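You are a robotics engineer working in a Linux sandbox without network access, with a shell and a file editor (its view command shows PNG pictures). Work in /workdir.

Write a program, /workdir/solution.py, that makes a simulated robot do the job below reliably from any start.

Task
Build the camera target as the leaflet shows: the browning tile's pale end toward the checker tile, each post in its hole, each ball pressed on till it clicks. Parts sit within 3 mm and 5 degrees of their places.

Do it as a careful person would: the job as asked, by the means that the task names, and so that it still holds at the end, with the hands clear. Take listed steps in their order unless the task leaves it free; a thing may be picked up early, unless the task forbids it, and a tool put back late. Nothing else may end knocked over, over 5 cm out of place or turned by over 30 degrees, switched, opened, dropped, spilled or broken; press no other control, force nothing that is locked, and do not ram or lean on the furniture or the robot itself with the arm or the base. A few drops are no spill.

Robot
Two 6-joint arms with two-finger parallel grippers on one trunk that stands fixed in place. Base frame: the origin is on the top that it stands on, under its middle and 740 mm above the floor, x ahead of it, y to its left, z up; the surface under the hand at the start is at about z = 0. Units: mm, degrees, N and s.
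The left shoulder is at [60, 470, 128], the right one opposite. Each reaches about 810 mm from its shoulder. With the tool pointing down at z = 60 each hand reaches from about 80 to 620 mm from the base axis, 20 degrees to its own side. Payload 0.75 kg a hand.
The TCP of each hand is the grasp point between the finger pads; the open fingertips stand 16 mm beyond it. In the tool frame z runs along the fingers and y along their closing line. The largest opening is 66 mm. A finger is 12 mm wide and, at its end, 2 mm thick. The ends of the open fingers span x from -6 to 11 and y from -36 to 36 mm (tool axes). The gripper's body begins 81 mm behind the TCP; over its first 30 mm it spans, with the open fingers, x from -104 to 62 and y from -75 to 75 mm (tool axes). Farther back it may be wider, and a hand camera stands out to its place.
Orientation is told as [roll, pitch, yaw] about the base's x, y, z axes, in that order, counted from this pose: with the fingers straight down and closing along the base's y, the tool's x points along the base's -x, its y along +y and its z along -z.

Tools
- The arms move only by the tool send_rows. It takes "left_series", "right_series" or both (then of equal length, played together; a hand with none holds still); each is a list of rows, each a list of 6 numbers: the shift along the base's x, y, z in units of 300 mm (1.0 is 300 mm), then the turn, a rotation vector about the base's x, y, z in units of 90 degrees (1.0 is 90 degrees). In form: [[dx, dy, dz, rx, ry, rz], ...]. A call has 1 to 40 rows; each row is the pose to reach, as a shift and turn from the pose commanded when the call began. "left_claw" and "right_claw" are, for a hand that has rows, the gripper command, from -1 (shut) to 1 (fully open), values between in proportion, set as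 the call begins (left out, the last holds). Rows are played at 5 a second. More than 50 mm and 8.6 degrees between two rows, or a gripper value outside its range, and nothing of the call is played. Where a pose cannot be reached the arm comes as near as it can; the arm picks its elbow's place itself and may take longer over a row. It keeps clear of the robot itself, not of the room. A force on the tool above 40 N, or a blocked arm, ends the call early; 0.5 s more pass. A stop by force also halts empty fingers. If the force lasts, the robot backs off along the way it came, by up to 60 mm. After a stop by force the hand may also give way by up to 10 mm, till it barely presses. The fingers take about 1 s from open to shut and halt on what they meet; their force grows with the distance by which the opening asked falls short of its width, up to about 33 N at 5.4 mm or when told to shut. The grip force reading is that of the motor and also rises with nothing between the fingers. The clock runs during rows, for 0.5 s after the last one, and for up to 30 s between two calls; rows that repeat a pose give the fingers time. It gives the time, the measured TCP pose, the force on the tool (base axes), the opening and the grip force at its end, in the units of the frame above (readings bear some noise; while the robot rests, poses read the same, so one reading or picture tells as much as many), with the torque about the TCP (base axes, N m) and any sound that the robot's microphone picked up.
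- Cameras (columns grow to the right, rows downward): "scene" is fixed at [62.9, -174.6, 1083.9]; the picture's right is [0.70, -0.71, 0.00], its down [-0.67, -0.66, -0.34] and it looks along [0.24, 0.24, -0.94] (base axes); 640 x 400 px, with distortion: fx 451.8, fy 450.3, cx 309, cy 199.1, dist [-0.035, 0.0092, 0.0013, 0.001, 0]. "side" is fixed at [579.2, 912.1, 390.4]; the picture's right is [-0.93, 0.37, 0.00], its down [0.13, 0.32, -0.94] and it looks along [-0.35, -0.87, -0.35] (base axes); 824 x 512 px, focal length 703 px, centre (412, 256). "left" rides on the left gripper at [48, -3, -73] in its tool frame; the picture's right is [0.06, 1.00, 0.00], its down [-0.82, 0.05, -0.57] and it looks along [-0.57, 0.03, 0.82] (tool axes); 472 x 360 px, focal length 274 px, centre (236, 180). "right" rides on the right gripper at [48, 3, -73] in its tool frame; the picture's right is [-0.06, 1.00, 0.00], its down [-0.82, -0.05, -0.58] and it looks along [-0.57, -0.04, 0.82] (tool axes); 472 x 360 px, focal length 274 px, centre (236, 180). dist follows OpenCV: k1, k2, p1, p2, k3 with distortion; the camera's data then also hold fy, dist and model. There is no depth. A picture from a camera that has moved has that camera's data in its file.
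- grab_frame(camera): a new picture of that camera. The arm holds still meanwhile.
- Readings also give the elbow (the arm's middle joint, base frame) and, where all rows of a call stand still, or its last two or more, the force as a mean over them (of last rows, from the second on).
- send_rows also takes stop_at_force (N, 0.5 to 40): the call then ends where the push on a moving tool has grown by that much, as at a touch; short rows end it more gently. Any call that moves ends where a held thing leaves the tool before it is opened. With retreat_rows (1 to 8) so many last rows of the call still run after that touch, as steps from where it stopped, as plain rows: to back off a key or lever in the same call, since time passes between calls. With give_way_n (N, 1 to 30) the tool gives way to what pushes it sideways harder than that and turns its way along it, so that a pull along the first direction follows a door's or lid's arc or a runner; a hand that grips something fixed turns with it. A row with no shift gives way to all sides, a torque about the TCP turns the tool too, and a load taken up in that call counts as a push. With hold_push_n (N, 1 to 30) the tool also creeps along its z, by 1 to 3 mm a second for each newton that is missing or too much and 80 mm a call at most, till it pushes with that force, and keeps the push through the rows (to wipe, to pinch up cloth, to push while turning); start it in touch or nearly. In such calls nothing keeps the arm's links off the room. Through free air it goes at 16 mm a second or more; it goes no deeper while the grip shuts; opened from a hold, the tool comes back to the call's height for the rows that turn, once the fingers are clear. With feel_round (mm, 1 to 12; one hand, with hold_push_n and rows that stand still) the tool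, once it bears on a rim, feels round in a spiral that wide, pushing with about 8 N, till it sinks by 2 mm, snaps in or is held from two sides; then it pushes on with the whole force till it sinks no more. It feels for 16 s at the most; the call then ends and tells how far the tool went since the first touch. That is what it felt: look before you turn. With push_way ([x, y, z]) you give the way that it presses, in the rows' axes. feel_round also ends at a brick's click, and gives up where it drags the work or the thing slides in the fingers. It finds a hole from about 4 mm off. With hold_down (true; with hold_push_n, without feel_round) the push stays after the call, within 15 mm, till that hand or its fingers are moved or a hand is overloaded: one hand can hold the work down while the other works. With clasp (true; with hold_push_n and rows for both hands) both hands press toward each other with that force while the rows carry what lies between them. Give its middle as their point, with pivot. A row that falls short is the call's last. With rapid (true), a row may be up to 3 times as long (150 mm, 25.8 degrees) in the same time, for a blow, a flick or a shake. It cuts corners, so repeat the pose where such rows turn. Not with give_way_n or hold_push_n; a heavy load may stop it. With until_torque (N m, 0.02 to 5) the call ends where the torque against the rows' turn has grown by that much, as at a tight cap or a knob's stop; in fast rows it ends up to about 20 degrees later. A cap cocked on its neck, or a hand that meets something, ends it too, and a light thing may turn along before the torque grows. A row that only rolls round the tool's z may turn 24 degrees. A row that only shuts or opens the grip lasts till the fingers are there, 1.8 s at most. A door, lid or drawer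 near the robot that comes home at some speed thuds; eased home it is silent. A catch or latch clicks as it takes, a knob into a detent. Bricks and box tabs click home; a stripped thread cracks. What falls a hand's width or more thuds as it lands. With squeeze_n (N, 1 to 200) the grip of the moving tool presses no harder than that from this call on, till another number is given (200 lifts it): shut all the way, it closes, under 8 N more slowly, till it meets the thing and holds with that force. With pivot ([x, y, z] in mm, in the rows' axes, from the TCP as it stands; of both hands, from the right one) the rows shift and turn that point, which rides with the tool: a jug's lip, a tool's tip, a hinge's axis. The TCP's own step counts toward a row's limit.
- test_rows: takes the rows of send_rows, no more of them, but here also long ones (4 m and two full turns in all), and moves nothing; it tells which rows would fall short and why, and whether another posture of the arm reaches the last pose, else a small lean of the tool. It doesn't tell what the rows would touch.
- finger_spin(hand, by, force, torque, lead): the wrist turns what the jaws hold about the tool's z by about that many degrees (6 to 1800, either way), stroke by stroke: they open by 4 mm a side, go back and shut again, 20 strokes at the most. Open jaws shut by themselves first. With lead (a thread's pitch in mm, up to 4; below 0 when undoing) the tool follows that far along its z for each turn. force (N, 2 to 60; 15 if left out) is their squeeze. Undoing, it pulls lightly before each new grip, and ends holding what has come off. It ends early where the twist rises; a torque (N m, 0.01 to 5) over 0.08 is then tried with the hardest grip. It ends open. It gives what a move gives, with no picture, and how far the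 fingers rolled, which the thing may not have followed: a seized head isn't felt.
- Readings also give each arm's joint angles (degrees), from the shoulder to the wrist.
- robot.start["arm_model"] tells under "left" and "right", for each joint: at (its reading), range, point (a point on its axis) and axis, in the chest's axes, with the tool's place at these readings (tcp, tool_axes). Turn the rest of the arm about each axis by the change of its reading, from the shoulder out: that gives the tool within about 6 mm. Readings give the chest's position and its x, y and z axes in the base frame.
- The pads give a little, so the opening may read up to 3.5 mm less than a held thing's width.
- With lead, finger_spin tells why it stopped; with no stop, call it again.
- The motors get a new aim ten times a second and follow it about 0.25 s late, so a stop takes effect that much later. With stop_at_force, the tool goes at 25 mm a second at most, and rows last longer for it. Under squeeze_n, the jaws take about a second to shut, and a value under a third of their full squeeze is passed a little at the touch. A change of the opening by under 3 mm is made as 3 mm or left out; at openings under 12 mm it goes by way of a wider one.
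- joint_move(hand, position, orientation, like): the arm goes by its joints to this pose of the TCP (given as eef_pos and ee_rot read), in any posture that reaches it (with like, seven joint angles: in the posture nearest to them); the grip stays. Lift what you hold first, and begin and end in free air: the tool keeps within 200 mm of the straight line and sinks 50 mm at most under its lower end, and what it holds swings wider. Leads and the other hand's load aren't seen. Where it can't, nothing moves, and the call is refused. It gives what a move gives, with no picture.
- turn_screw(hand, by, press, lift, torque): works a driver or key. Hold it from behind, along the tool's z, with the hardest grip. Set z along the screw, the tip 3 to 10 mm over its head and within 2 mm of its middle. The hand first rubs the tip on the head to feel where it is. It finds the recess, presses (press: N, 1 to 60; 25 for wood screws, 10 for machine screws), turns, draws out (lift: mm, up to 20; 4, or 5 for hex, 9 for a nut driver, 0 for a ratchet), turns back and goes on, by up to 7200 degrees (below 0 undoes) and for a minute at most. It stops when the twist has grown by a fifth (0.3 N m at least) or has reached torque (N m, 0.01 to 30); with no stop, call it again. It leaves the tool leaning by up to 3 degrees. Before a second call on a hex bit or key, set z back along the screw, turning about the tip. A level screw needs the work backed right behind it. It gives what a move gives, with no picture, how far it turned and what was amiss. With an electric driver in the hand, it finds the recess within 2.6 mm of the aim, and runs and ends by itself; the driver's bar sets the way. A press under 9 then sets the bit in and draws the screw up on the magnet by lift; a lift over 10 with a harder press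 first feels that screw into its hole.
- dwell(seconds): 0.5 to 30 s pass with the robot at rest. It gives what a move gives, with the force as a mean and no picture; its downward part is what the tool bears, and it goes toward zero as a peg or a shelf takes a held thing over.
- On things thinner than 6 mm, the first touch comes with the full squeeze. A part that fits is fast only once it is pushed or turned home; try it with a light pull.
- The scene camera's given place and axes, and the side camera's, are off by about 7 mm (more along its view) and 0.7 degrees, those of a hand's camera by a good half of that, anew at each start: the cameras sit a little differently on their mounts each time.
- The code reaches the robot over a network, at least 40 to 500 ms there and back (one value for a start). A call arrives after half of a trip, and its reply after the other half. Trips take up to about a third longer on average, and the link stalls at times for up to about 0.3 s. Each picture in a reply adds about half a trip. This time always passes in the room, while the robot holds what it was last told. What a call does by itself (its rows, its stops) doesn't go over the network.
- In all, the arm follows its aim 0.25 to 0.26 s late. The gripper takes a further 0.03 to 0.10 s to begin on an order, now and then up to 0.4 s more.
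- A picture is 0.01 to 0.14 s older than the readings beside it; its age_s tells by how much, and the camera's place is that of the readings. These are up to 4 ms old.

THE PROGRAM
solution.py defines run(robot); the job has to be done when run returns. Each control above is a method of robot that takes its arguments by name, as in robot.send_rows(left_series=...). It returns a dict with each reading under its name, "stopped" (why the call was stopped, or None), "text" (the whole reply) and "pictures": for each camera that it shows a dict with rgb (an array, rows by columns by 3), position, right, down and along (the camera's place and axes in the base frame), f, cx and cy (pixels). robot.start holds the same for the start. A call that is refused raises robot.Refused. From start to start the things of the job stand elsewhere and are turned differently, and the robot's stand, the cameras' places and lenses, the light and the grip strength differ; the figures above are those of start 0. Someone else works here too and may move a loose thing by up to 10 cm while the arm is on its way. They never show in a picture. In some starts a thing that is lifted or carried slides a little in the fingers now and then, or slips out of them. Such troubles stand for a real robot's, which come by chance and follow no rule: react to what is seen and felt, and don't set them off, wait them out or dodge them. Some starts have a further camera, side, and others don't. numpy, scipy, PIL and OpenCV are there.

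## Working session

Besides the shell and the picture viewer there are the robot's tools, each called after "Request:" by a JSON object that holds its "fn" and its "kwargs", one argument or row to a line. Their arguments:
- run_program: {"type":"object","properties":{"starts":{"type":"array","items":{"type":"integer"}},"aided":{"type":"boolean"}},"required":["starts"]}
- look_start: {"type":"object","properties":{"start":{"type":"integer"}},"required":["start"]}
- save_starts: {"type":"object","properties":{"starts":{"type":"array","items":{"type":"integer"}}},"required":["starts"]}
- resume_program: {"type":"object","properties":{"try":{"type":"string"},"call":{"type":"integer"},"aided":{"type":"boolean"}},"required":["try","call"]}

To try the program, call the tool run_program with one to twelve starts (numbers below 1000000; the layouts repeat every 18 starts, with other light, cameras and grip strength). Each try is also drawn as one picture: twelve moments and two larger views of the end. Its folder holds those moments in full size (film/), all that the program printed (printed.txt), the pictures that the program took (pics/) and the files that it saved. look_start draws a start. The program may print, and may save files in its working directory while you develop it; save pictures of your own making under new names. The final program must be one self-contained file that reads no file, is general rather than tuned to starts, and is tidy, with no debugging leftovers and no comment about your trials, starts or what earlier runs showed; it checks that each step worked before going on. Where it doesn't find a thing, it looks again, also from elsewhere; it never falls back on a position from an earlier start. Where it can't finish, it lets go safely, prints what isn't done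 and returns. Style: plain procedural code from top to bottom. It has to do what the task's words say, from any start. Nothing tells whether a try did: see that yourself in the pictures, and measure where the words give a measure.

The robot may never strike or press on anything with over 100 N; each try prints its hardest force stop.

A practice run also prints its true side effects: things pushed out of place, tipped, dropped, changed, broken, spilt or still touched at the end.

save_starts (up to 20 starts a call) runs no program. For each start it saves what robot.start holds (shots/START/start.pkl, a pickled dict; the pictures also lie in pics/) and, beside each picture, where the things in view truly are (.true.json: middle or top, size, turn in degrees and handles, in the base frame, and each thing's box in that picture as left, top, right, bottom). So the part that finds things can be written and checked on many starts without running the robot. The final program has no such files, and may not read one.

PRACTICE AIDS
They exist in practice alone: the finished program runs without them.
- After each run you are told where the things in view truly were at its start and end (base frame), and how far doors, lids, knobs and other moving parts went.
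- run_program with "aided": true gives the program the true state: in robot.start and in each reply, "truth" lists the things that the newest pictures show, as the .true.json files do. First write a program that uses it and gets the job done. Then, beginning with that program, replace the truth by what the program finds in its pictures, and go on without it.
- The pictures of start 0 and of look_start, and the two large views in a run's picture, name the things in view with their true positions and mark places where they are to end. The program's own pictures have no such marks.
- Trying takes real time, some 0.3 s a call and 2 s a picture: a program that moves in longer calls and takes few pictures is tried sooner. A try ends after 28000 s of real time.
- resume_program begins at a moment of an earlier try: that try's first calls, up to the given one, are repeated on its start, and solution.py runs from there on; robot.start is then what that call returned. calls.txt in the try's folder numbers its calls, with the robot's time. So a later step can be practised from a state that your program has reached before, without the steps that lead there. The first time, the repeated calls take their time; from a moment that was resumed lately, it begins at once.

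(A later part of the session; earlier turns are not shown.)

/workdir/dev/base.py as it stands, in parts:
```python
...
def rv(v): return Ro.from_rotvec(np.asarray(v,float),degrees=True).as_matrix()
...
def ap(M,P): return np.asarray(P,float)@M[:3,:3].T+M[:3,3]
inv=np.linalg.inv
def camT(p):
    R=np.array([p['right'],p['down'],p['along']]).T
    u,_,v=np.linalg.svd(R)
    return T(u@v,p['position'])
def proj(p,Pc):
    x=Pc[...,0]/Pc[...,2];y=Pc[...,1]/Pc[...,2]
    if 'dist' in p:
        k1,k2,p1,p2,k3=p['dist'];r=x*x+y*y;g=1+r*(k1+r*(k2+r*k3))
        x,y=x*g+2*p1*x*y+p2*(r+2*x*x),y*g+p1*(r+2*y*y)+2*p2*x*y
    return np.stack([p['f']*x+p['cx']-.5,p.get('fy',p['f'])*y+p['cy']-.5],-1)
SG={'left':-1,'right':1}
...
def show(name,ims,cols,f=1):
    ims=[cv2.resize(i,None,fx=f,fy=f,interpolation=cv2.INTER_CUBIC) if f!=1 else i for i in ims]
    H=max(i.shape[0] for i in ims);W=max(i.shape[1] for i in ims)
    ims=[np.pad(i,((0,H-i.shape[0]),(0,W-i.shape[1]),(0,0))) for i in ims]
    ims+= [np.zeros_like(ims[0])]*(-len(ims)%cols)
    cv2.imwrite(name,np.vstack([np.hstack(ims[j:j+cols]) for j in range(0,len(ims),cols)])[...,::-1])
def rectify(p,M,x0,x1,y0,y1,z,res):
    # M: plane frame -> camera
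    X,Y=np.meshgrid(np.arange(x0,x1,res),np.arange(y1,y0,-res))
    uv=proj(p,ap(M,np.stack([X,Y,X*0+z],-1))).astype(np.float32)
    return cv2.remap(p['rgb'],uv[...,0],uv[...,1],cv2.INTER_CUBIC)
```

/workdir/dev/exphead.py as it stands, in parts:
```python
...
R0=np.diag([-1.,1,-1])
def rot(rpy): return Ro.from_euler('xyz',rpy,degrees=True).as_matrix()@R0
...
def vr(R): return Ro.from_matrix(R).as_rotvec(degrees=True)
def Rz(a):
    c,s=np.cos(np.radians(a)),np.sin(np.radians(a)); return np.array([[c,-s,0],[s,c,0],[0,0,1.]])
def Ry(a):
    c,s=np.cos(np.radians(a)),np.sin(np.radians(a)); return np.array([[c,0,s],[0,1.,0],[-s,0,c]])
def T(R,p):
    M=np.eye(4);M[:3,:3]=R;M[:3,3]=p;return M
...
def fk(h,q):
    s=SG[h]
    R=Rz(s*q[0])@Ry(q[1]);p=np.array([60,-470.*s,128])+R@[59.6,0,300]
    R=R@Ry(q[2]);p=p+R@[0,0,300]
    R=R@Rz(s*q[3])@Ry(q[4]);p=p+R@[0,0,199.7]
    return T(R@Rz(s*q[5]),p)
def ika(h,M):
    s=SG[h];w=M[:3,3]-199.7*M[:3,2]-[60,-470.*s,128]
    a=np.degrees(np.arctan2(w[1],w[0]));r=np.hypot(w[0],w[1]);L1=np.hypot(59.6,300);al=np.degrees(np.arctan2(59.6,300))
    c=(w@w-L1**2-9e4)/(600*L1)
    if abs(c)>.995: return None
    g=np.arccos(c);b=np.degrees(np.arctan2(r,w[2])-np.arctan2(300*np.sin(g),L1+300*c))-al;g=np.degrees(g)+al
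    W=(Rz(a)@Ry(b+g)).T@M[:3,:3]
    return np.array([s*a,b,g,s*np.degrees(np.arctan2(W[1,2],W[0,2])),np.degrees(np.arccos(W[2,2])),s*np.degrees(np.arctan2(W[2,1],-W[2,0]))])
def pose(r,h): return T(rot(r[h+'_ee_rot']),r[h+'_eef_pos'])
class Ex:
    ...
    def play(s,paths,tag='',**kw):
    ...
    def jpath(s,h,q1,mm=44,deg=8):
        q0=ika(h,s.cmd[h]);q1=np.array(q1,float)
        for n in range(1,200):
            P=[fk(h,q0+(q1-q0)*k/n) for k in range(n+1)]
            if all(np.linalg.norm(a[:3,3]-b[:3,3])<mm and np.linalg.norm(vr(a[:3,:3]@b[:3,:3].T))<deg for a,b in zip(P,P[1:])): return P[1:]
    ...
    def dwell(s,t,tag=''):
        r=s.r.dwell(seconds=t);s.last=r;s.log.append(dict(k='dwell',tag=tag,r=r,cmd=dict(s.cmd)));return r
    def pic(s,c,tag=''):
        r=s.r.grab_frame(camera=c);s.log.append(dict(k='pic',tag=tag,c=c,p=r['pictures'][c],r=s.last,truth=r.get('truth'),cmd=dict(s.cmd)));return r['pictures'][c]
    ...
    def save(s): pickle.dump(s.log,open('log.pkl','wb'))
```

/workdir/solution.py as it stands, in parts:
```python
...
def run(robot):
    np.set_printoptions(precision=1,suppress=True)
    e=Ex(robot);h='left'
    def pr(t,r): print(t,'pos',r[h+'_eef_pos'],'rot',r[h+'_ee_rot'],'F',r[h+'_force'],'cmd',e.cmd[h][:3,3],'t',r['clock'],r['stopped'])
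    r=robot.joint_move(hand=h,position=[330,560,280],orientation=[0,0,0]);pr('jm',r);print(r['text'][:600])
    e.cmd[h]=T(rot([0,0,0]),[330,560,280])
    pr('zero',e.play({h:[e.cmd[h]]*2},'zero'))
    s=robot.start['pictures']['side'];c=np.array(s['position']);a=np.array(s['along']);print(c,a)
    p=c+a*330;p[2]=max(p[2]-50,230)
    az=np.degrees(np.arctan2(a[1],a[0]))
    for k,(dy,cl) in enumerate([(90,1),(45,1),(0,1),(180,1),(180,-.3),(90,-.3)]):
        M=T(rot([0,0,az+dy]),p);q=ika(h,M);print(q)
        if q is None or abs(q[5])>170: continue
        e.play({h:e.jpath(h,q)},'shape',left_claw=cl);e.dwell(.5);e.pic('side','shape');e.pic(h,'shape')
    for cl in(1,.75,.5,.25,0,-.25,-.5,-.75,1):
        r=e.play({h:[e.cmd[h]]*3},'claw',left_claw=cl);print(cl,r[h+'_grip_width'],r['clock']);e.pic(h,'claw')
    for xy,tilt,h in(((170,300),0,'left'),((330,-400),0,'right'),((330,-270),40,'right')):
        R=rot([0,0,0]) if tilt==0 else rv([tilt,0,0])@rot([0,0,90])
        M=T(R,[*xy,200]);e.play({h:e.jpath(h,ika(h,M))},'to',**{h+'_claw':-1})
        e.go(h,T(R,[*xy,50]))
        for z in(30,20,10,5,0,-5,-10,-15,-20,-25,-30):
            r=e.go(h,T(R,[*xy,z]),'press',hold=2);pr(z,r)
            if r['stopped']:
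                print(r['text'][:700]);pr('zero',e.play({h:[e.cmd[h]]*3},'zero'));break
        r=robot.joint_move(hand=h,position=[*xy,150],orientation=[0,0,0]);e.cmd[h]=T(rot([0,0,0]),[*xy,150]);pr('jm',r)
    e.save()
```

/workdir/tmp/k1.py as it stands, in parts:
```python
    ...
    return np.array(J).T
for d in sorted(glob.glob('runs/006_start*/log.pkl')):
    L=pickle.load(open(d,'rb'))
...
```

View /workdir/tmp/a.png

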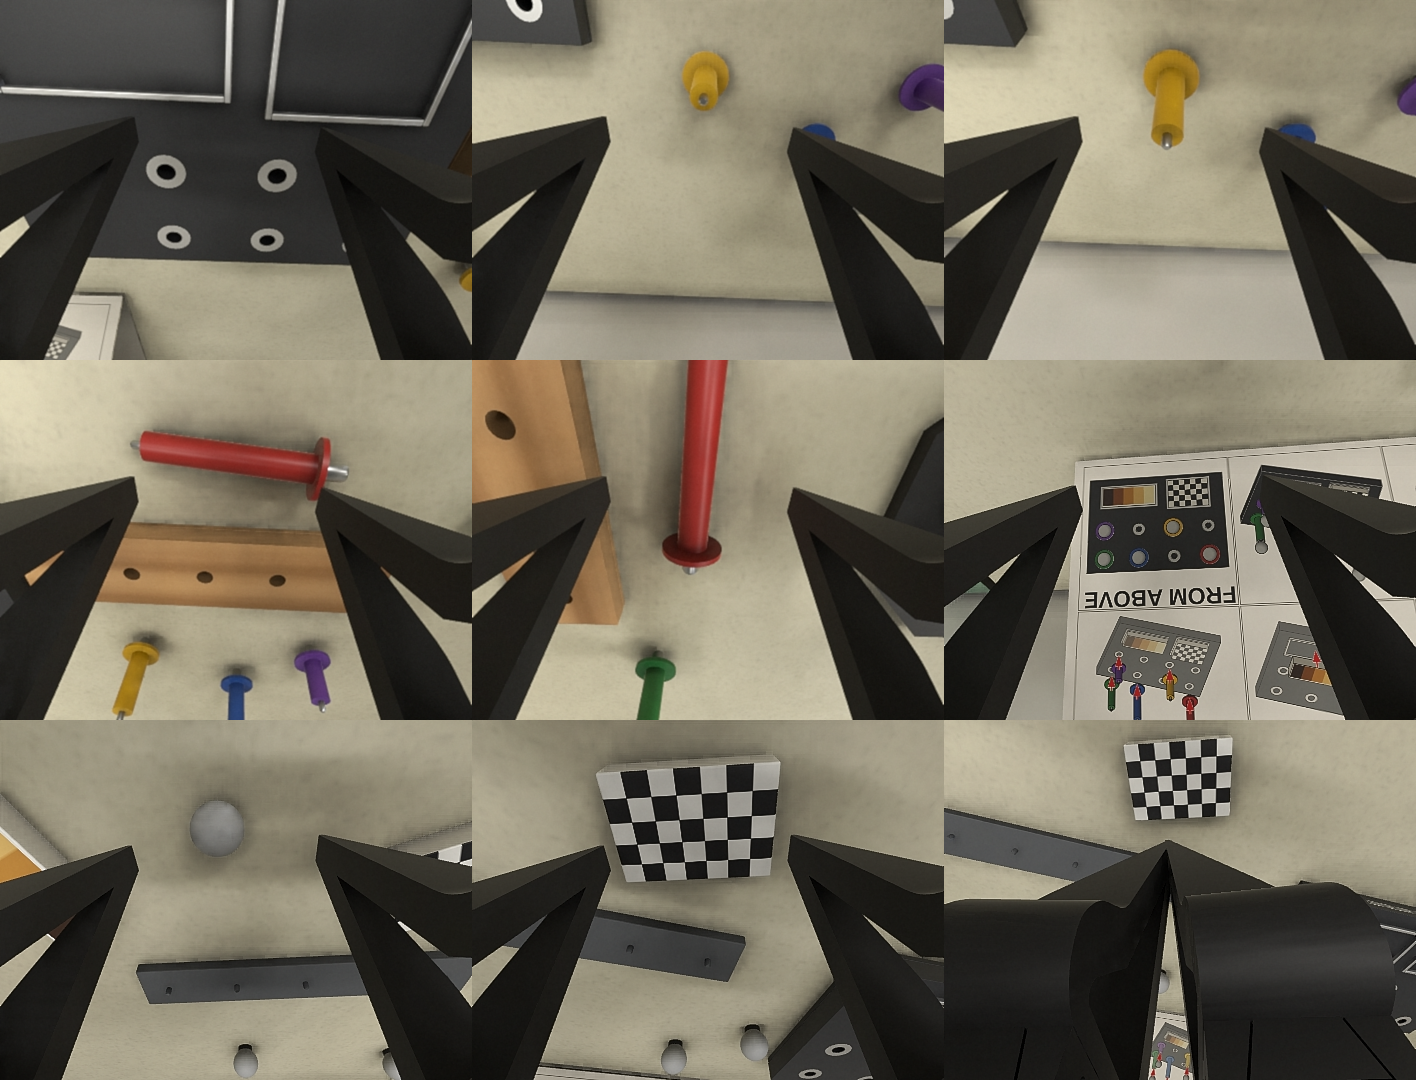

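```bash
cd /workdir; cat > tmp/k2.py <<'E'
import sys,glob;sys.path.insert(0,'dev')
from base import *
from exphead import ika
def jac(h,q):
    M=fk(h,q);J=[]
    for j in range(6):
        N=fk(h,q+np.eye(6)[j]*.01);J.append(np.r_[(N[:3,3]-M[:3,3])/1000,np.radians(vr(N[:3,:3]@M[:3,:3].T))]/np.radians(.01))
    return np.array(J).T
L=pickle.load(open('runs/007_start9/log.pkl','rb'))
h='right'
for e in L:
    if e['tag']=='press' and e['cmd'][h][2,3]<100:
        r=e['r'];q=ika(h,pose(r,h));qc=ika(h,e['cmd'][h])
        print(e['cmd'][h][2,3],qc-q,jac(h,q).T@np.r_[r[h+'_force'],r[h+'_ft_torque']],r[h+'_ft_torque'],r.get(h+'_mean force'))
for i in range(18):
    s=pickle.load(open(f'shots/{i}/start.pkl','rb'))['pictures']
    if 'side' in s: print(i,s['side']['position'],s['side']['along'])
E
python tmp/k2.py
cat dev/exphead.py - > solution.py <<'E'
def run(robot):
    np.set_printoptions(precision=1,suppress=True)
    e=Ex(robot);h='left'
    s=robot.start['pictures']['side'];c=np.array(s['position']);a=np.array(s['along'])
    p=c+a*400;p[2]=190
    az=np.degrees(np.arctan2(a[1],a[0]))
    r=robot.joint_move(hand=h,position=list(p),orientation=[0,0,0]);e.cmd[h]=T(rot([0,0,0]),p)
    for k,(dy,cl) in enumerate([(90,1),(135,1),(180,1),(225,1),(270,1),(180,-.3)]):
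        M=T(rot([0,0,az+dy]),p);q=ika(h,M);print(q)
        if q is None or abs(q[5])>170: continue
        e.play({h:e.jpath(h,q)},'shape',left_claw=cl);e.dwell(.5);e.pic('side','shape');e.pic(h,'shape')
    e.save()
E
```

```text
30.0 [-0.16  1.3  -0.    0.65 -0.6  -0.28] [-0.32 -0.98 -1.04 -0.2  -0.04 -0.05] [0.02, 0.13, 0.05] [0.78, -0.4, 3.09]
20.0 [-0.17  1.25 -0.07  0.64 -0.58 -0.41] [-0.14 -0.92 -0.95 -0.01 -0.05  0.03] [0.02, 0.11, -0.03] [0.77, 0.05, 3.25]
10.0 [-0.15  1.43 -0.14  0.66 -0.68 -0.42] [-0.17 -2.54 -2.1  -0.14  0.12 -0.07] [-0.01, 0.26, 0.07] [0.06, -0.94, 7.67]
5.0 [-0.16  2.23  0.12  0.66 -1.76 -0.43] [ 0.01 -6.18 -2.22  0.02  2.04 -0.03] [-0.07, 0.61, 0.03] [-6.63, -2.65, 25.75]
0.0 [ 0.15  3.18  0.32  0.6  -2.69 -0.27] [-0.09 -0.36 -0.84 -0.03 -0.29  0.02] [-0.03, 0.06, -0.02] [-11.76, -3.47, 38.83]
30.0 [ 0.28 -0.26 -0.18  0.18 -0.03  0.06] [-0.23 -1.54 -1.17  0.38  0.33  0.04] [0.02, 0.12, 0.05] [1.17, -0.2, 3.76]
20.0 [ 0.52  0.63 -0.21  0.31 -0.64 -0.09] [-0.91 -5.22 -1.32  0.27  1.5   0.06] [-0.32, 0.03, -0.05] [-5.43, -6.43, 18.16]
10.0 [ 1.07  2.28 -0.28  0.82 -2.05 -0.82] [ 0.7   0.66  1.14 -0.26  0.19 -0.04] [-0.06, -0.15, -0.08] [-14.56, -14.44, 36.43]
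0 [579.2 912.1 390.4] [-0.35 -0.87 -0.35]
1 [-146.7 1069.   509.8] [ 0.33 -0.84 -0.42]
2 [   96.1 -1025.7   363.9] [ 0.21  0.92 -0.33]
3 [ -259.6 -1188.2   543.3] [ 0.44  0.82 -0.36]
4 [-611.7  859.8  704.6] [ 0.67 -0.63 -0.4 ]
5 [ -2.5 972.6 558.2] [ 0.28 -0.82 -0.5 ]
6 [ -245.5 -1260.2   568.4] [ 0.34  0.87 -0.35]
7 [ 504.7 1005.6  561.5] [-0.31 -0.79 -0.53]
8 [-340.1  764.4  458.2] [ 0.7  -0.64 -0.33]
9 [-380.8 1291.6  462.8] [ 0.5  -0.83 -0.25]
10 [ 325.4 1094.2  357. ] [-0.04 -0.95 -0.3 ]
11 [ 152.4 -956.8  444.8] [ 0.16  0.9  -0.41]
12 [463.1 827.7 447.5] [-0.18 -0.9  -0.39]
13 [-760.5 -848.8  670.2] [ 0.7   0.58 -0.41]
14 [-170.3 -474.9  957.3] [ 0.4   0.37 -0.84]
15 [-178.1 -820.5  500.2] [ 0.44  0.8  -0.41]
16 [ -108.7 -1079.1   862.2] [ 0.25  0.77 -0.58]
17 [-181.8  655.3  409.1] [ 0.51 -0.8  -0.31]
```

Request:
{"fn": "run_program", "kwargs": {
  "starts": [0],
  "aided": true
}}

```text
start 0: the program ran to its end; ended at 24 s after 25 calls; force stops 0; side effects: none; picture: runs/008_start0/film.png
truly, at the start (base frame, mm): target plate middle [193.0, 174.0, 13.0], turned -83.0 degrees; checker tile middle [391.0, -56.0, 8.0], turned -75.0 degrees; browning tile middle [270.0, -347.0, 8.0], turned -6.0 degrees; red post middle [427.0, 349.0, 13.0], turned 160.0 degrees; blue post middle [493.0, 249.0, 51.0], turned -11.0 degrees; green post middle [452.0, 463.0, 44.0], turned 134.0 degrees; yellow post middle [345.0, 245.0, 36.0], turned -93.0 degrees; purple post middle [237.0, 428.0, 29.0], turned -48.0 degrees; marker ball middle [480.0, 113.0, 14.0], turned -42.0 degrees; marker ball middle [370.0, -215.0, 14.0], turned 179.0 degrees; marker ball middle [147.0, -117.0, 14.0], turned -173.0 degrees; marker ball middle [353.0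, -310.0, 14.0], turned 15.0 degrees; marker ball middle [452.0, -172.0, 14.0], turned -124.0 degrees; peg strip middle [300.0, -150.0, 7.0], turned -90.0 degrees; post block middle [350.0, 430.0, 10.0], turned -90.0 degrees; leaflet middle [624.0, -110.0, 133.0], turned -90.0 degrees
truly, at the end (base frame, mm): target plate middle [193.0, 174.0, 13.0], turned -83.0 degrees; checker tile middle [391.0, -56.0, 8.0], turned -75.0 degrees; browning tile middle [270.0, -347.0, 8.0], turned -6.0 degrees; red post middle [427.0, 349.0, 13.0], turned 160.0 degrees; blue post middle [493.0, 249.0, 51.0], turned -11.0 degrees; green post middle [452.0, 463.0, 44.0], turned 134.0 degrees; yellow post middle [345.0, 245.0, 36.0], turned -93.0 degrees; purple post middle [237.0, 428.0, 29.0], turned -48.0 degrees; marker ball middle [480.0, 113.0, 14.0], turned -42.0 degrees; marker ball middle [370.0, -215.0, 14.0], turned 179.0 degrees; marker ball middle [147.0, -117.0, 14.0], turned -173.0 degrees; marker ball middle [353.0, -310.0, 14.0], turned 15.0 degrees; marker ball middle [452.0, -172.0, 14.0], turned -124.0 degrees; post block middle [350.0, 430.0, 10.0], turned -90.0 degrees; peg strip middle [300.0, -150.0, 7.0], turned -90.0 degrees; leaflet middle [624.0, -110.0, 133.0], turned -90.0 degrees
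[-13.9   6.3  89.4  -0.   84.3 -35.8]
[-13.9   6.3  89.4  -0.   84.3   9.2]
[-13.9   6.3  89.4  -0.   84.3  54.2]
[-13.9   6.3  89.4  -0.   84.3  99.2]
[-13.9   6.3  89.4  -0.   84.3 144.2]
[-13.9   6.3  89.4  -0.   84.3  54.2]
```

```bash
cd /workdir; cat > tmp/v2.py <<'E'
import sys;sys.path.insert(0,'dev')
from base import *
L=pickle.load(open('runs/008_start0/log.pkl','rb'))
ims=[]
for e in L:
    if e['k']=='pic' and e['c']=='side':
        p=e['p'];H=pose(e['r'],'left');M=inv(camT(p))@H
        c=inv(M)[:3,3]; 
        # rectify on the tool plane that faces the camera
        if abs(c[1])>2*abs(c[0]): B=T(np.array([[1,0,0],[0,0,1],[0,-1,0.]]),[0,0,0]);n='xz'
        elif abs(c[0])>2*abs(c[1]): B=T(np.array([[0,0,-1],[1,0,0],[0,-1,0.]]),[0,0,0]);n='yz'
        else: continue
        print(n,c)
        im=rectify(p,M@B,-130,100,-40,170,0,.4);im=(255*(im/255.)**.6).astype(np.uint8)
        for x in range(-120,100,20):
            for y in range(-20,170,20): cv2.circle(im,(int((x+130)/.4),int((170-y)/.4)),2 if x*y else 4,(255,0,0),-1)
        ims.append(im)
show('tmp/a.png',ims,2)
E
python tmp/v2.py
```

```text
xz [   1.16  375.7  -206.27]
yz [-374.16    6.13 -210.88]
xz [  -4.98 -374.2  -211.63]
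yz [-373.81   -0.53 -211.05]
```

View /workdir/tmp/a.png

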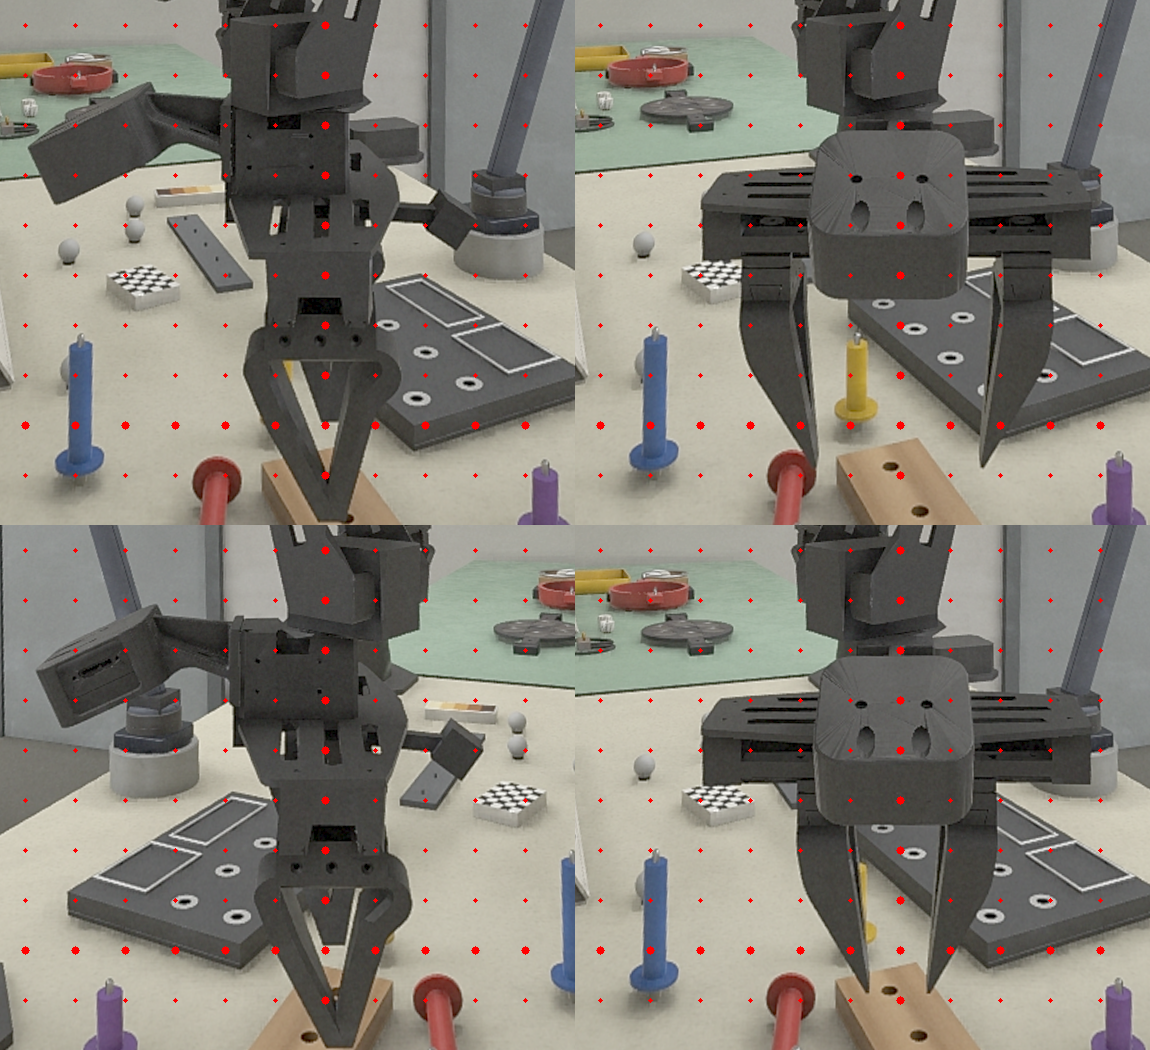

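```bash
cd /workdir; cat > tmp/v3.py <<'E'
import sys;sys.path.insert(0,'dev')
from base import *
L=pickle.load(open('runs/007_start9/log.pkl','rb'))
P=[e for e in L if e['k']=='pic' and e['tag']=='claw']
ims=[(255*(P[i]['p']['rgb']/255.)**.6).astype(np.uint8) for i in(0,2,4,5,6,7)]
show('tmp/a.png',ims,3)
im=(255*(P[0]['p']['rgb']/255.)**.6).astype(np.uint8)
show('tmp/b.png',[im[95:195,80:180],im[95:195,290:390]],2,6)
E
python tmp/v3.py
```

```text
(no output)
```

View /workdir/tmp/a.png

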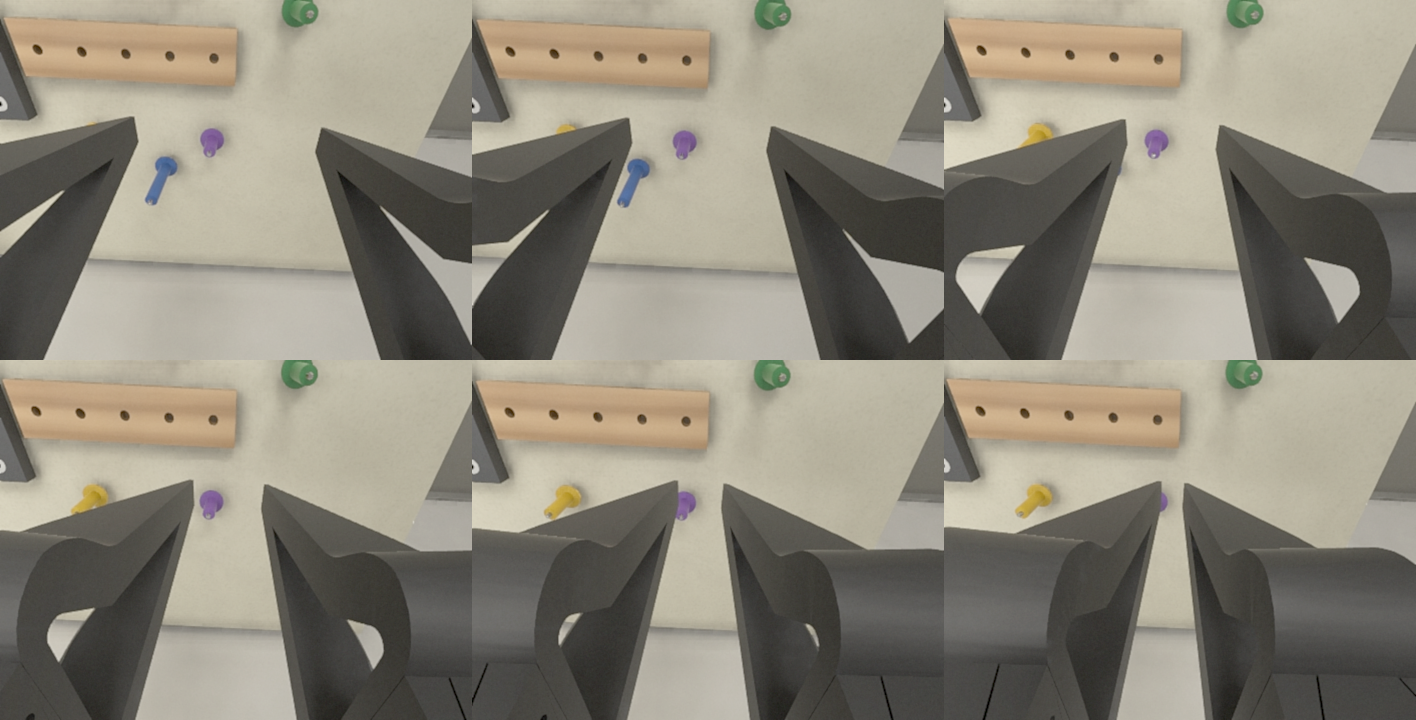

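View /workdir/tmp/b.png

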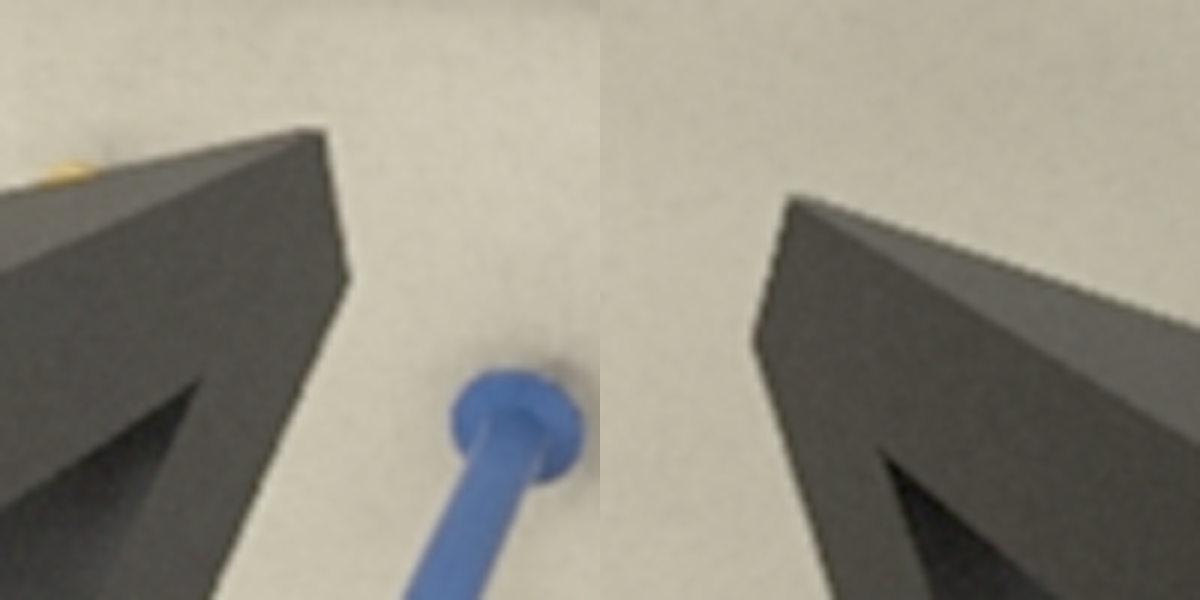

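```bash
cd /workdir; cat > dev/ef.py <<'E'
from base import *
def lin(p): return (p['rgb']/np.float32(255))**2.2
def samp(g,uv): return cv2.remap(g,uv[...,0].astype(np.float32),uv[...,1].astype(np.float32),cv2.INTER_CUBIC,borderMode=cv2.BORDER_REPLICATE)
def edges(g,uv,n,R):
    s=np.arange(-R-3,R+3.01,.5);t=n[:,::-1]*[1,-1]
    pr=sum(samp(g,uv[:,None]+s[None,:,None]*n[:,None]+k*t[:,None]) for k in(-1,0,1))/3
    d=ndi.gaussian_filter1d(pr,1.5,axis=1,order=1)*2
    pk=(d[:,1:-1]>=d[:,:-2])&(d[:,1:-1]>=d[:,2:])&(abs(s[1:-1])<=R)
    k=np.argmax(pk*d[:,1:-1]*np.exp(-.25*(s[1:-1]/R)**2),1)+1;i=np.arange(len(k))
    a,b,c=d[i,k-1],d[i,k],d[i,k+1]
    return s[k]+.25*np.clip((a-c)/(a-2*b+c-1e-12),-2,2),b*pk[i,k-1]
def normals(p,M,P,N,Tn):
    uv=proj(p,ap(M,P));t=proj(p,ap(M,P+.1*Tn))-uv;n=t[:,::-1]*[1,-1]
    n/=np.linalg.norm(n,axis=1)[:,None]
    n*=np.sign(((proj(p,ap(M,P+.1*N))-uv)*n).sum(1))[:,None]
    return uv,n
E
cat > tmp/f1.py <<'E'
import sys,glob;sys.path.insert(0,'dev')
from ef import *
from scipy.sparse import lil_matrix
S=[]
def mount(s,h): return inv(pose(s,h))@camT(s['pictures'][h])
L=pickle.load(open('runs/007_start9/log.pkl','rb'))
S.append((mount(L[0]['r'],'left'),[(e['p'],e['r']['left_grip_width']) for e in L if e['k']=='pic' and e['tag']=='claw'][:7]))
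for d in sorted(glob.glob('runs/006_start*/log.pkl')):
    L=pickle.load(open(d,'rb'))
    for h in SG:
        V=[(e['p'],e['r'][h+'_grip_width']) for e in L if e['k']=='pic' and e['c']==h and e['tag'] in('open','half')]
        S.append((mount(L[0]['r'],h),V))
for i in range(18):
    s=pickle.load(open(f'shots/{i}/start.pkl','rb'))
    for h in SG: S.append((mount(s,h),[(s['pictures'][h],s[h+'_grip_width'])]))
# per finger: A(x,y,z) B(x,y,z) C(x,y) at z=-20, D(x,y) at z=-5, E(x,y,z) start of top edge
G=np.array([[5,0,16,-5,0,16,-17,2,11,12,5,1.5,16]]*2,float)
def model(G,w):
    P=[];N=[];Tn=[]
    for g,sg in zip(G,(-1,1)):
        f=lambda x,y,z:np.array([x,sg*(w/2+y),z])
        A,B,C,D,E=f(*g[:3]),f(*g[3:6]),f(g[6],g[7],-20),f(g[8],g[9],-5),f(*g[10:13])
        for a,b,t,n in((A,B,np.linspace(.2,.8,8),[0,-sg,0]),(B,C,np.linspace(.04,1,25),[0,-sg,0]),(E,D,np.linspace(.08,1,20),[1,0,.5])):
            P.append(a+t[:,None]*(b-a));Tn.append(np.tile(b-a,(len(t),1))/10);N.append(np.tile(n,(len(t),1)))
    return np.vstack(P),np.vstack(N),np.vstack(Tn)
def X(k,x): return T(S[k][0][:3,:3]@rv(x[3:]),S[k][0][:3,3]+x[:3])
x=np.zeros((len(S),6));g=[[p['rgb'].astype(np.float32).mean(2) for p,w in V] for _,V in S];gl=[[lin(p).mean(2) for p,w in V] for _,V in S]
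for R in(25,25,15,8,4,2,2):
    Ms=[]
    for k,(_,V) in enumerate(S):
        m=[]
        for j,(p,w) in enumerate(V):
            uv,n=normals(p,inv(X(k,x[k])),*model(G,w));off,b=edges(g[k][j],uv,n,R);ok=b>15
            if R<3: off,b=edges(gl[k][j],uv,n,R)
            m.append((ok,uv+off[:,None]*n,n))
        Ms.append(m)
    def f1(k,xk,G):
        r=[(((proj(p,ap(inv(X(k,xk)),model(G,w)[0]))-e)*n).sum(1))[ok]/(R*.15) for (p,w),(ok,e,n) in zip(S[k][1],Ms[k])]
        r=np.concatenate(r);r=np.sign(r)*np.sqrt(np.log1p(r*r))
        return np.r_[r,xk/[4,4,4,.4,.4,.4]]
    if R>15:
        for k in range(len(S)): x[k]=least_squares(lambda v:f1(k,v,G),x[k],max_nfev=8).x
        continue
    def pri(G): return np.r_[G[:,2]-16,G[:,5]-16,(G[:,0]+G[:,3]).sum(),G[0,1]-G[1,1],G[0,4]-G[1,4],(G[:,12]-16)]*30
    for it in range(3):
        H=np.zeros((26+6*len(S),)*2);b=np.zeros(len(H))
        for k in range(len(S)):
            r=f1(k,x[k],G);J=np.array([(f1(k,x[k],G+1e-3*e.reshape(2,13))-r) for e in np.eye(26)]+[f1(k,x[k]+1e-3*e,G)-r for e in np.eye(6)]).T/1e-3
            i=np.r_[:26,26+6*k:32+6*k];H[np.ix_(i,i)]+=J.T@J;b[i]+=J.T@r
        r=pri(G);J=np.array([pri(G+e.reshape(2,13))-r for e in np.eye(26)]).T;H[:26,:26]+=J.T@J+np.eye(26)*.1;b[:26]+=J.T@r
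        d=-np.linalg.solve(H,b);G=G+d[:26].reshape(2,13);x+=d[26:].reshape(-1,6)
    print(R,np.median(np.abs(np.concatenate([f1(k,x[k],G) for k in range(len(S))])))*R*.15)
print(G);print(x.mean(0),np.median(x,0),x.std(0));print(x[:9])
E
OMP_NUM_THREADS=1 python tmp/f1.py; python tmp/t5.py runs/006_start{19,20,26,30} | grep " bt " | cut -c1-200
```

```text
15 0.11542271345741317
8 0.08647371925820714
4 0.06554630298913111
2 0.05884670831756708
2 0.056017073555175004
[[ 12.19  -0.28  15.98   5.63  -0.03  16.02  -7.7    3.83  20.48  10.89  16.23   1.76  16.  ]
 [-23.12  -0.28  16.     5.3   -0.02  16.    -7.92   3.61  19.91  11.76  15.65   2.82  16.  ]]
[ 6.68 -0.17  0.7   0.11  0.03  0.09] [6.37 0.08 1.12 0.09 0.03 0.11] [4.18 2.81 4.43 0.3  0.57 0.54]
[[ 5.82  1.51 -0.78  0.22  0.12  0.08]
 [ 3.69 -3.33 -4.08 -0.5  -0.02 -0.  ]
 [ 5.78 -2.55  3.91  0.09 -0.07  0.27]
 [ 8.39  3.06  5.57  0.34 -0.1  -0.02]
 [12.39  1.84 -6.5   0.14 -0.28  0.17]
 [ 2.7  -4.9   6.07 -0.2   0.06  0.18]
 [15.39 -0.12  0.87  0.01  0.06  0.12]
 [ 6.37 -1.1   4.03  0.37  0.41 -0.01]
 [ 3.06  1.03  3.27  0.09  0.03  0.38]]
19 l bt   51 [0.75 0.48 0.44 0.07 0.14 0.07] dq [ 0.9 -0.9  0.4 -2.   3.2 -2. ] cam [-1.1  5.3 -3.  -0.5 -0.7  0.7] b [14.9 -1.6  1.5]  [0.3 0.4] 
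19 r bt   32 [0.57 0.41 0.42 0.08 0.08 0.09] dq [-0.6 -0.5  0.1  0.   1.5 -2.7] cam [-3.6 -0.   3.7 -0.   0.7 -0.7] b [-1.   2.2  1.3]  [-0.   0.3] 
20 l bt   26 [0.51 0.5  0.35 0.06 0.07 0.07] dq [ 0.8  0.2  0.  -2.8 -0.2 -0.7] cam [ 3.1 -3.3  4.3  0.2 -0.2  0.1] b [-2.5 -1.6  2.3]  [-0.1 -0.2] 
20 r bt   33 [0.84 0.7  0.18 0.07 0.12 0.06] dq [-0.5  0.1  0.   2.   1.7 -0.5] cam [ 0.7 -0.1 -9.7  0.1  0.1 -0.3] b [ 5.7 -2.4  1.5]  [ 0.3 -0.3] 
26 l bt    9 [0.31 0.19 0.22 0.04 0.06 0.05] dq [-0.9  0.4 -0.   2.3  1.2  0.9] cam [-4.2  0.2  6.9 -0.3  0.1 -0.1] b [2.3 0.5 4.8]  [-0.1 -0.4] 
26 r bt   57 [0.86 0.59 0.83 0.13 0.11 0.06] dq [ 0.1  0.6 -0.1  1.1  1.4  0.7] cam [ 0.1 -5.1 -7.5 -0.2 -0.2  0.3] b [ 7.7 -3.3 -2.8]  [ 0.7 -0.4] 
30 l bt   21 [0.41 0.62 0.24 0.09 0.08 0.07] dq [-0.4 -0.1 -0.3  1.5 -1.3 -0.2] cam [-1.9 -1.1  3.   0.2  0.   0.3] b [-5.3  2.   4.2]  [0.2 0.3] 
30 r bt   26 [0.46 0.64 0.33 0.11 0.08 0.07] dq [ 0.4  0.6  0.3 -0.7 -0.9 -1.1] cam [ 0.8  1.6  4.1 -0.   0.5 -0.3] b [ 0.6 -0.8  5.4]  [-0.  -0.5] 
```

```bash
cd /workdir; python - <<'E'
s=open('tmp/f1.py').read()
s=s.replace("G=np.array([[5,0,16,-5,0,16,-17,2,11,12,5,1.5,16]]*2,float)","G=np.array([[8.5,0,15,-1.6,0,15,-14.5,3.6,13,11,8.6,2,15]]*2,float)")
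s=s.replace("def pri(G): return np.r_[G[:,2]-16,G[:,5]-16,(G[:,0]+G[:,3]).sum(),G[0,1]-G[1,1],G[0,4]-G[1,4],(G[:,12]-16)]*30","def pri(G): return np.r_[G[:,2]-15,G[:,5]-15,G[:,0]-8.5,G[:,3]+1.6,G[0]-G[1],G[:,1]-G[:,4],(G[:,12]-15)]*300")
open('tmp/f1.py','w').write(s)
E
OMP_NUM_THREADS=1 python tmp/f1.py | tail -13
cat > tmp/cov.py <<'E'
import sys;sys.path.insert(0,'dev')
from base import *
from exphead import ika
s=pickle.load(open('shots/0/start.pkl','rb'));p=s['pictures']['left'];X=inv(pose(s,'left'))@camT(p)
m=np.ones((360,472),np.uint8)
cv2.fillPoly(m,[np.int32([[0,140],[140,108],[148,145],[55,360],[0,360]]),np.int32([[472,160],[315,112],[305,150],[372,360],[472,360]])],0)
gx,gy=np.meshgrid(np.arange(0,700,10.),np.arange(-700,700,10.),indexing='ij')
def cov(h,H):
    C=inv(H@X);ok=np.ones(gx.shape,bool)
    for d in((35,0,0),(-35,0,0),(0,35,0),(0,-35,0),(0,0,60)):
        P=ap(C,np.stack([gx,gy,0*gx],-1)+d);uv=proj(p,P).round().astype(int)
        ins=(P[...,2]>0)&(uv[...,0]>=0)&(uv[...,0]<472)&(uv[...,1]>=0)&(uv[...,1]<360)
        ok&=ins&(m[uv[...,1].clip(0,359),uv[...,0].clip(0,471)]>0)
    return ok&(P[...,2]<480)
ims=[]
for rings in([((200,330,-12),(-35,5,45,85)),((420,290,0),(95,72,49,26,3,-20))],[((210,340,-15),(-30,10,50,90)),((400,300,5),(100,80,60,40,20,0,-20))]):
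    n=0
    for h in SG:
        for (r,z,t),A in rings:
            for a in A:
                a=a*SG[h];H=T(Rz(a)@Ry(-t)@R0,Rz(a)@[r,0,z]+[60,-470*SG[h],0]);q=ika(h,H)
                if a==A[0]*SG[h]: print(q)
                n=n+cov(h,H)
    ims.append(cv2.applyColorMap(np.uint8(n.clip(0,5)*50),cv2.COLORMAP_JET)[::-1,::-1,::-1])
show('tmp/a.png',ims,1,4)
E
python tmp/cov.py
```

```text
2 0.05823903846025334
[[  8.5   -0.08  15.    -1.6   -0.08  15.   -14.27   3.47  12.4   10.46   8.3    1.96  15.  ]
 [  8.5   -0.08  15.    -1.6   -0.08  15.   -14.27   3.47  12.4   10.46   8.3    1.96  15.  ]]
[-0.47 -0.07 -1.28 -0.01  0.02 -0.03] [-0.92  0.3  -0.27 -0.02  0.02 -0.08] [4.01 2.51 4.48 0.22 0.37 0.37]
[[-1.42  1.41 -2.91  0.16  0.22 -0.12]
 [-3.55 -3.36 -6.18 -0.58  0.04 -0.23]
 [-1.44 -2.63  1.85 -0.    0.02  0.06]
 [ 1.14  3.04  3.53  0.25 -0.05 -0.17]
 [ 5.14  1.85 -8.65  0.09 -0.26 -0.01]
 [-4.54 -4.94  4.02 -0.29  0.13 -0.01]
 [ 8.09 -0.01 -1.2  -0.03  0.02 -0.02]
 [-0.92 -1.11  1.97  0.31  0.46 -0.18]
 [-4.11  1.11  1.25 -0.06  0.02  0.12]]
[-35.   -19.36  90.99  -0.   120.37  -0.  ]
[ 95.    14.46  58.87  -0.   106.67   0.  ]
[-35.   -19.36  90.99  -0.   120.37  -0.  ]
[ 95.    14.46  58.87   0.   106.67   0.  ]
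[-30.   -15.22  85.79  -0.   124.42  -0.  ]
[100.     6.54  68.06   0.   100.4    0.  ]
[-30.   -15.22  85.79  -0.   124.42  -0.  ]
[100.     6.54  68.06   0.   100.4    0.  ]
```

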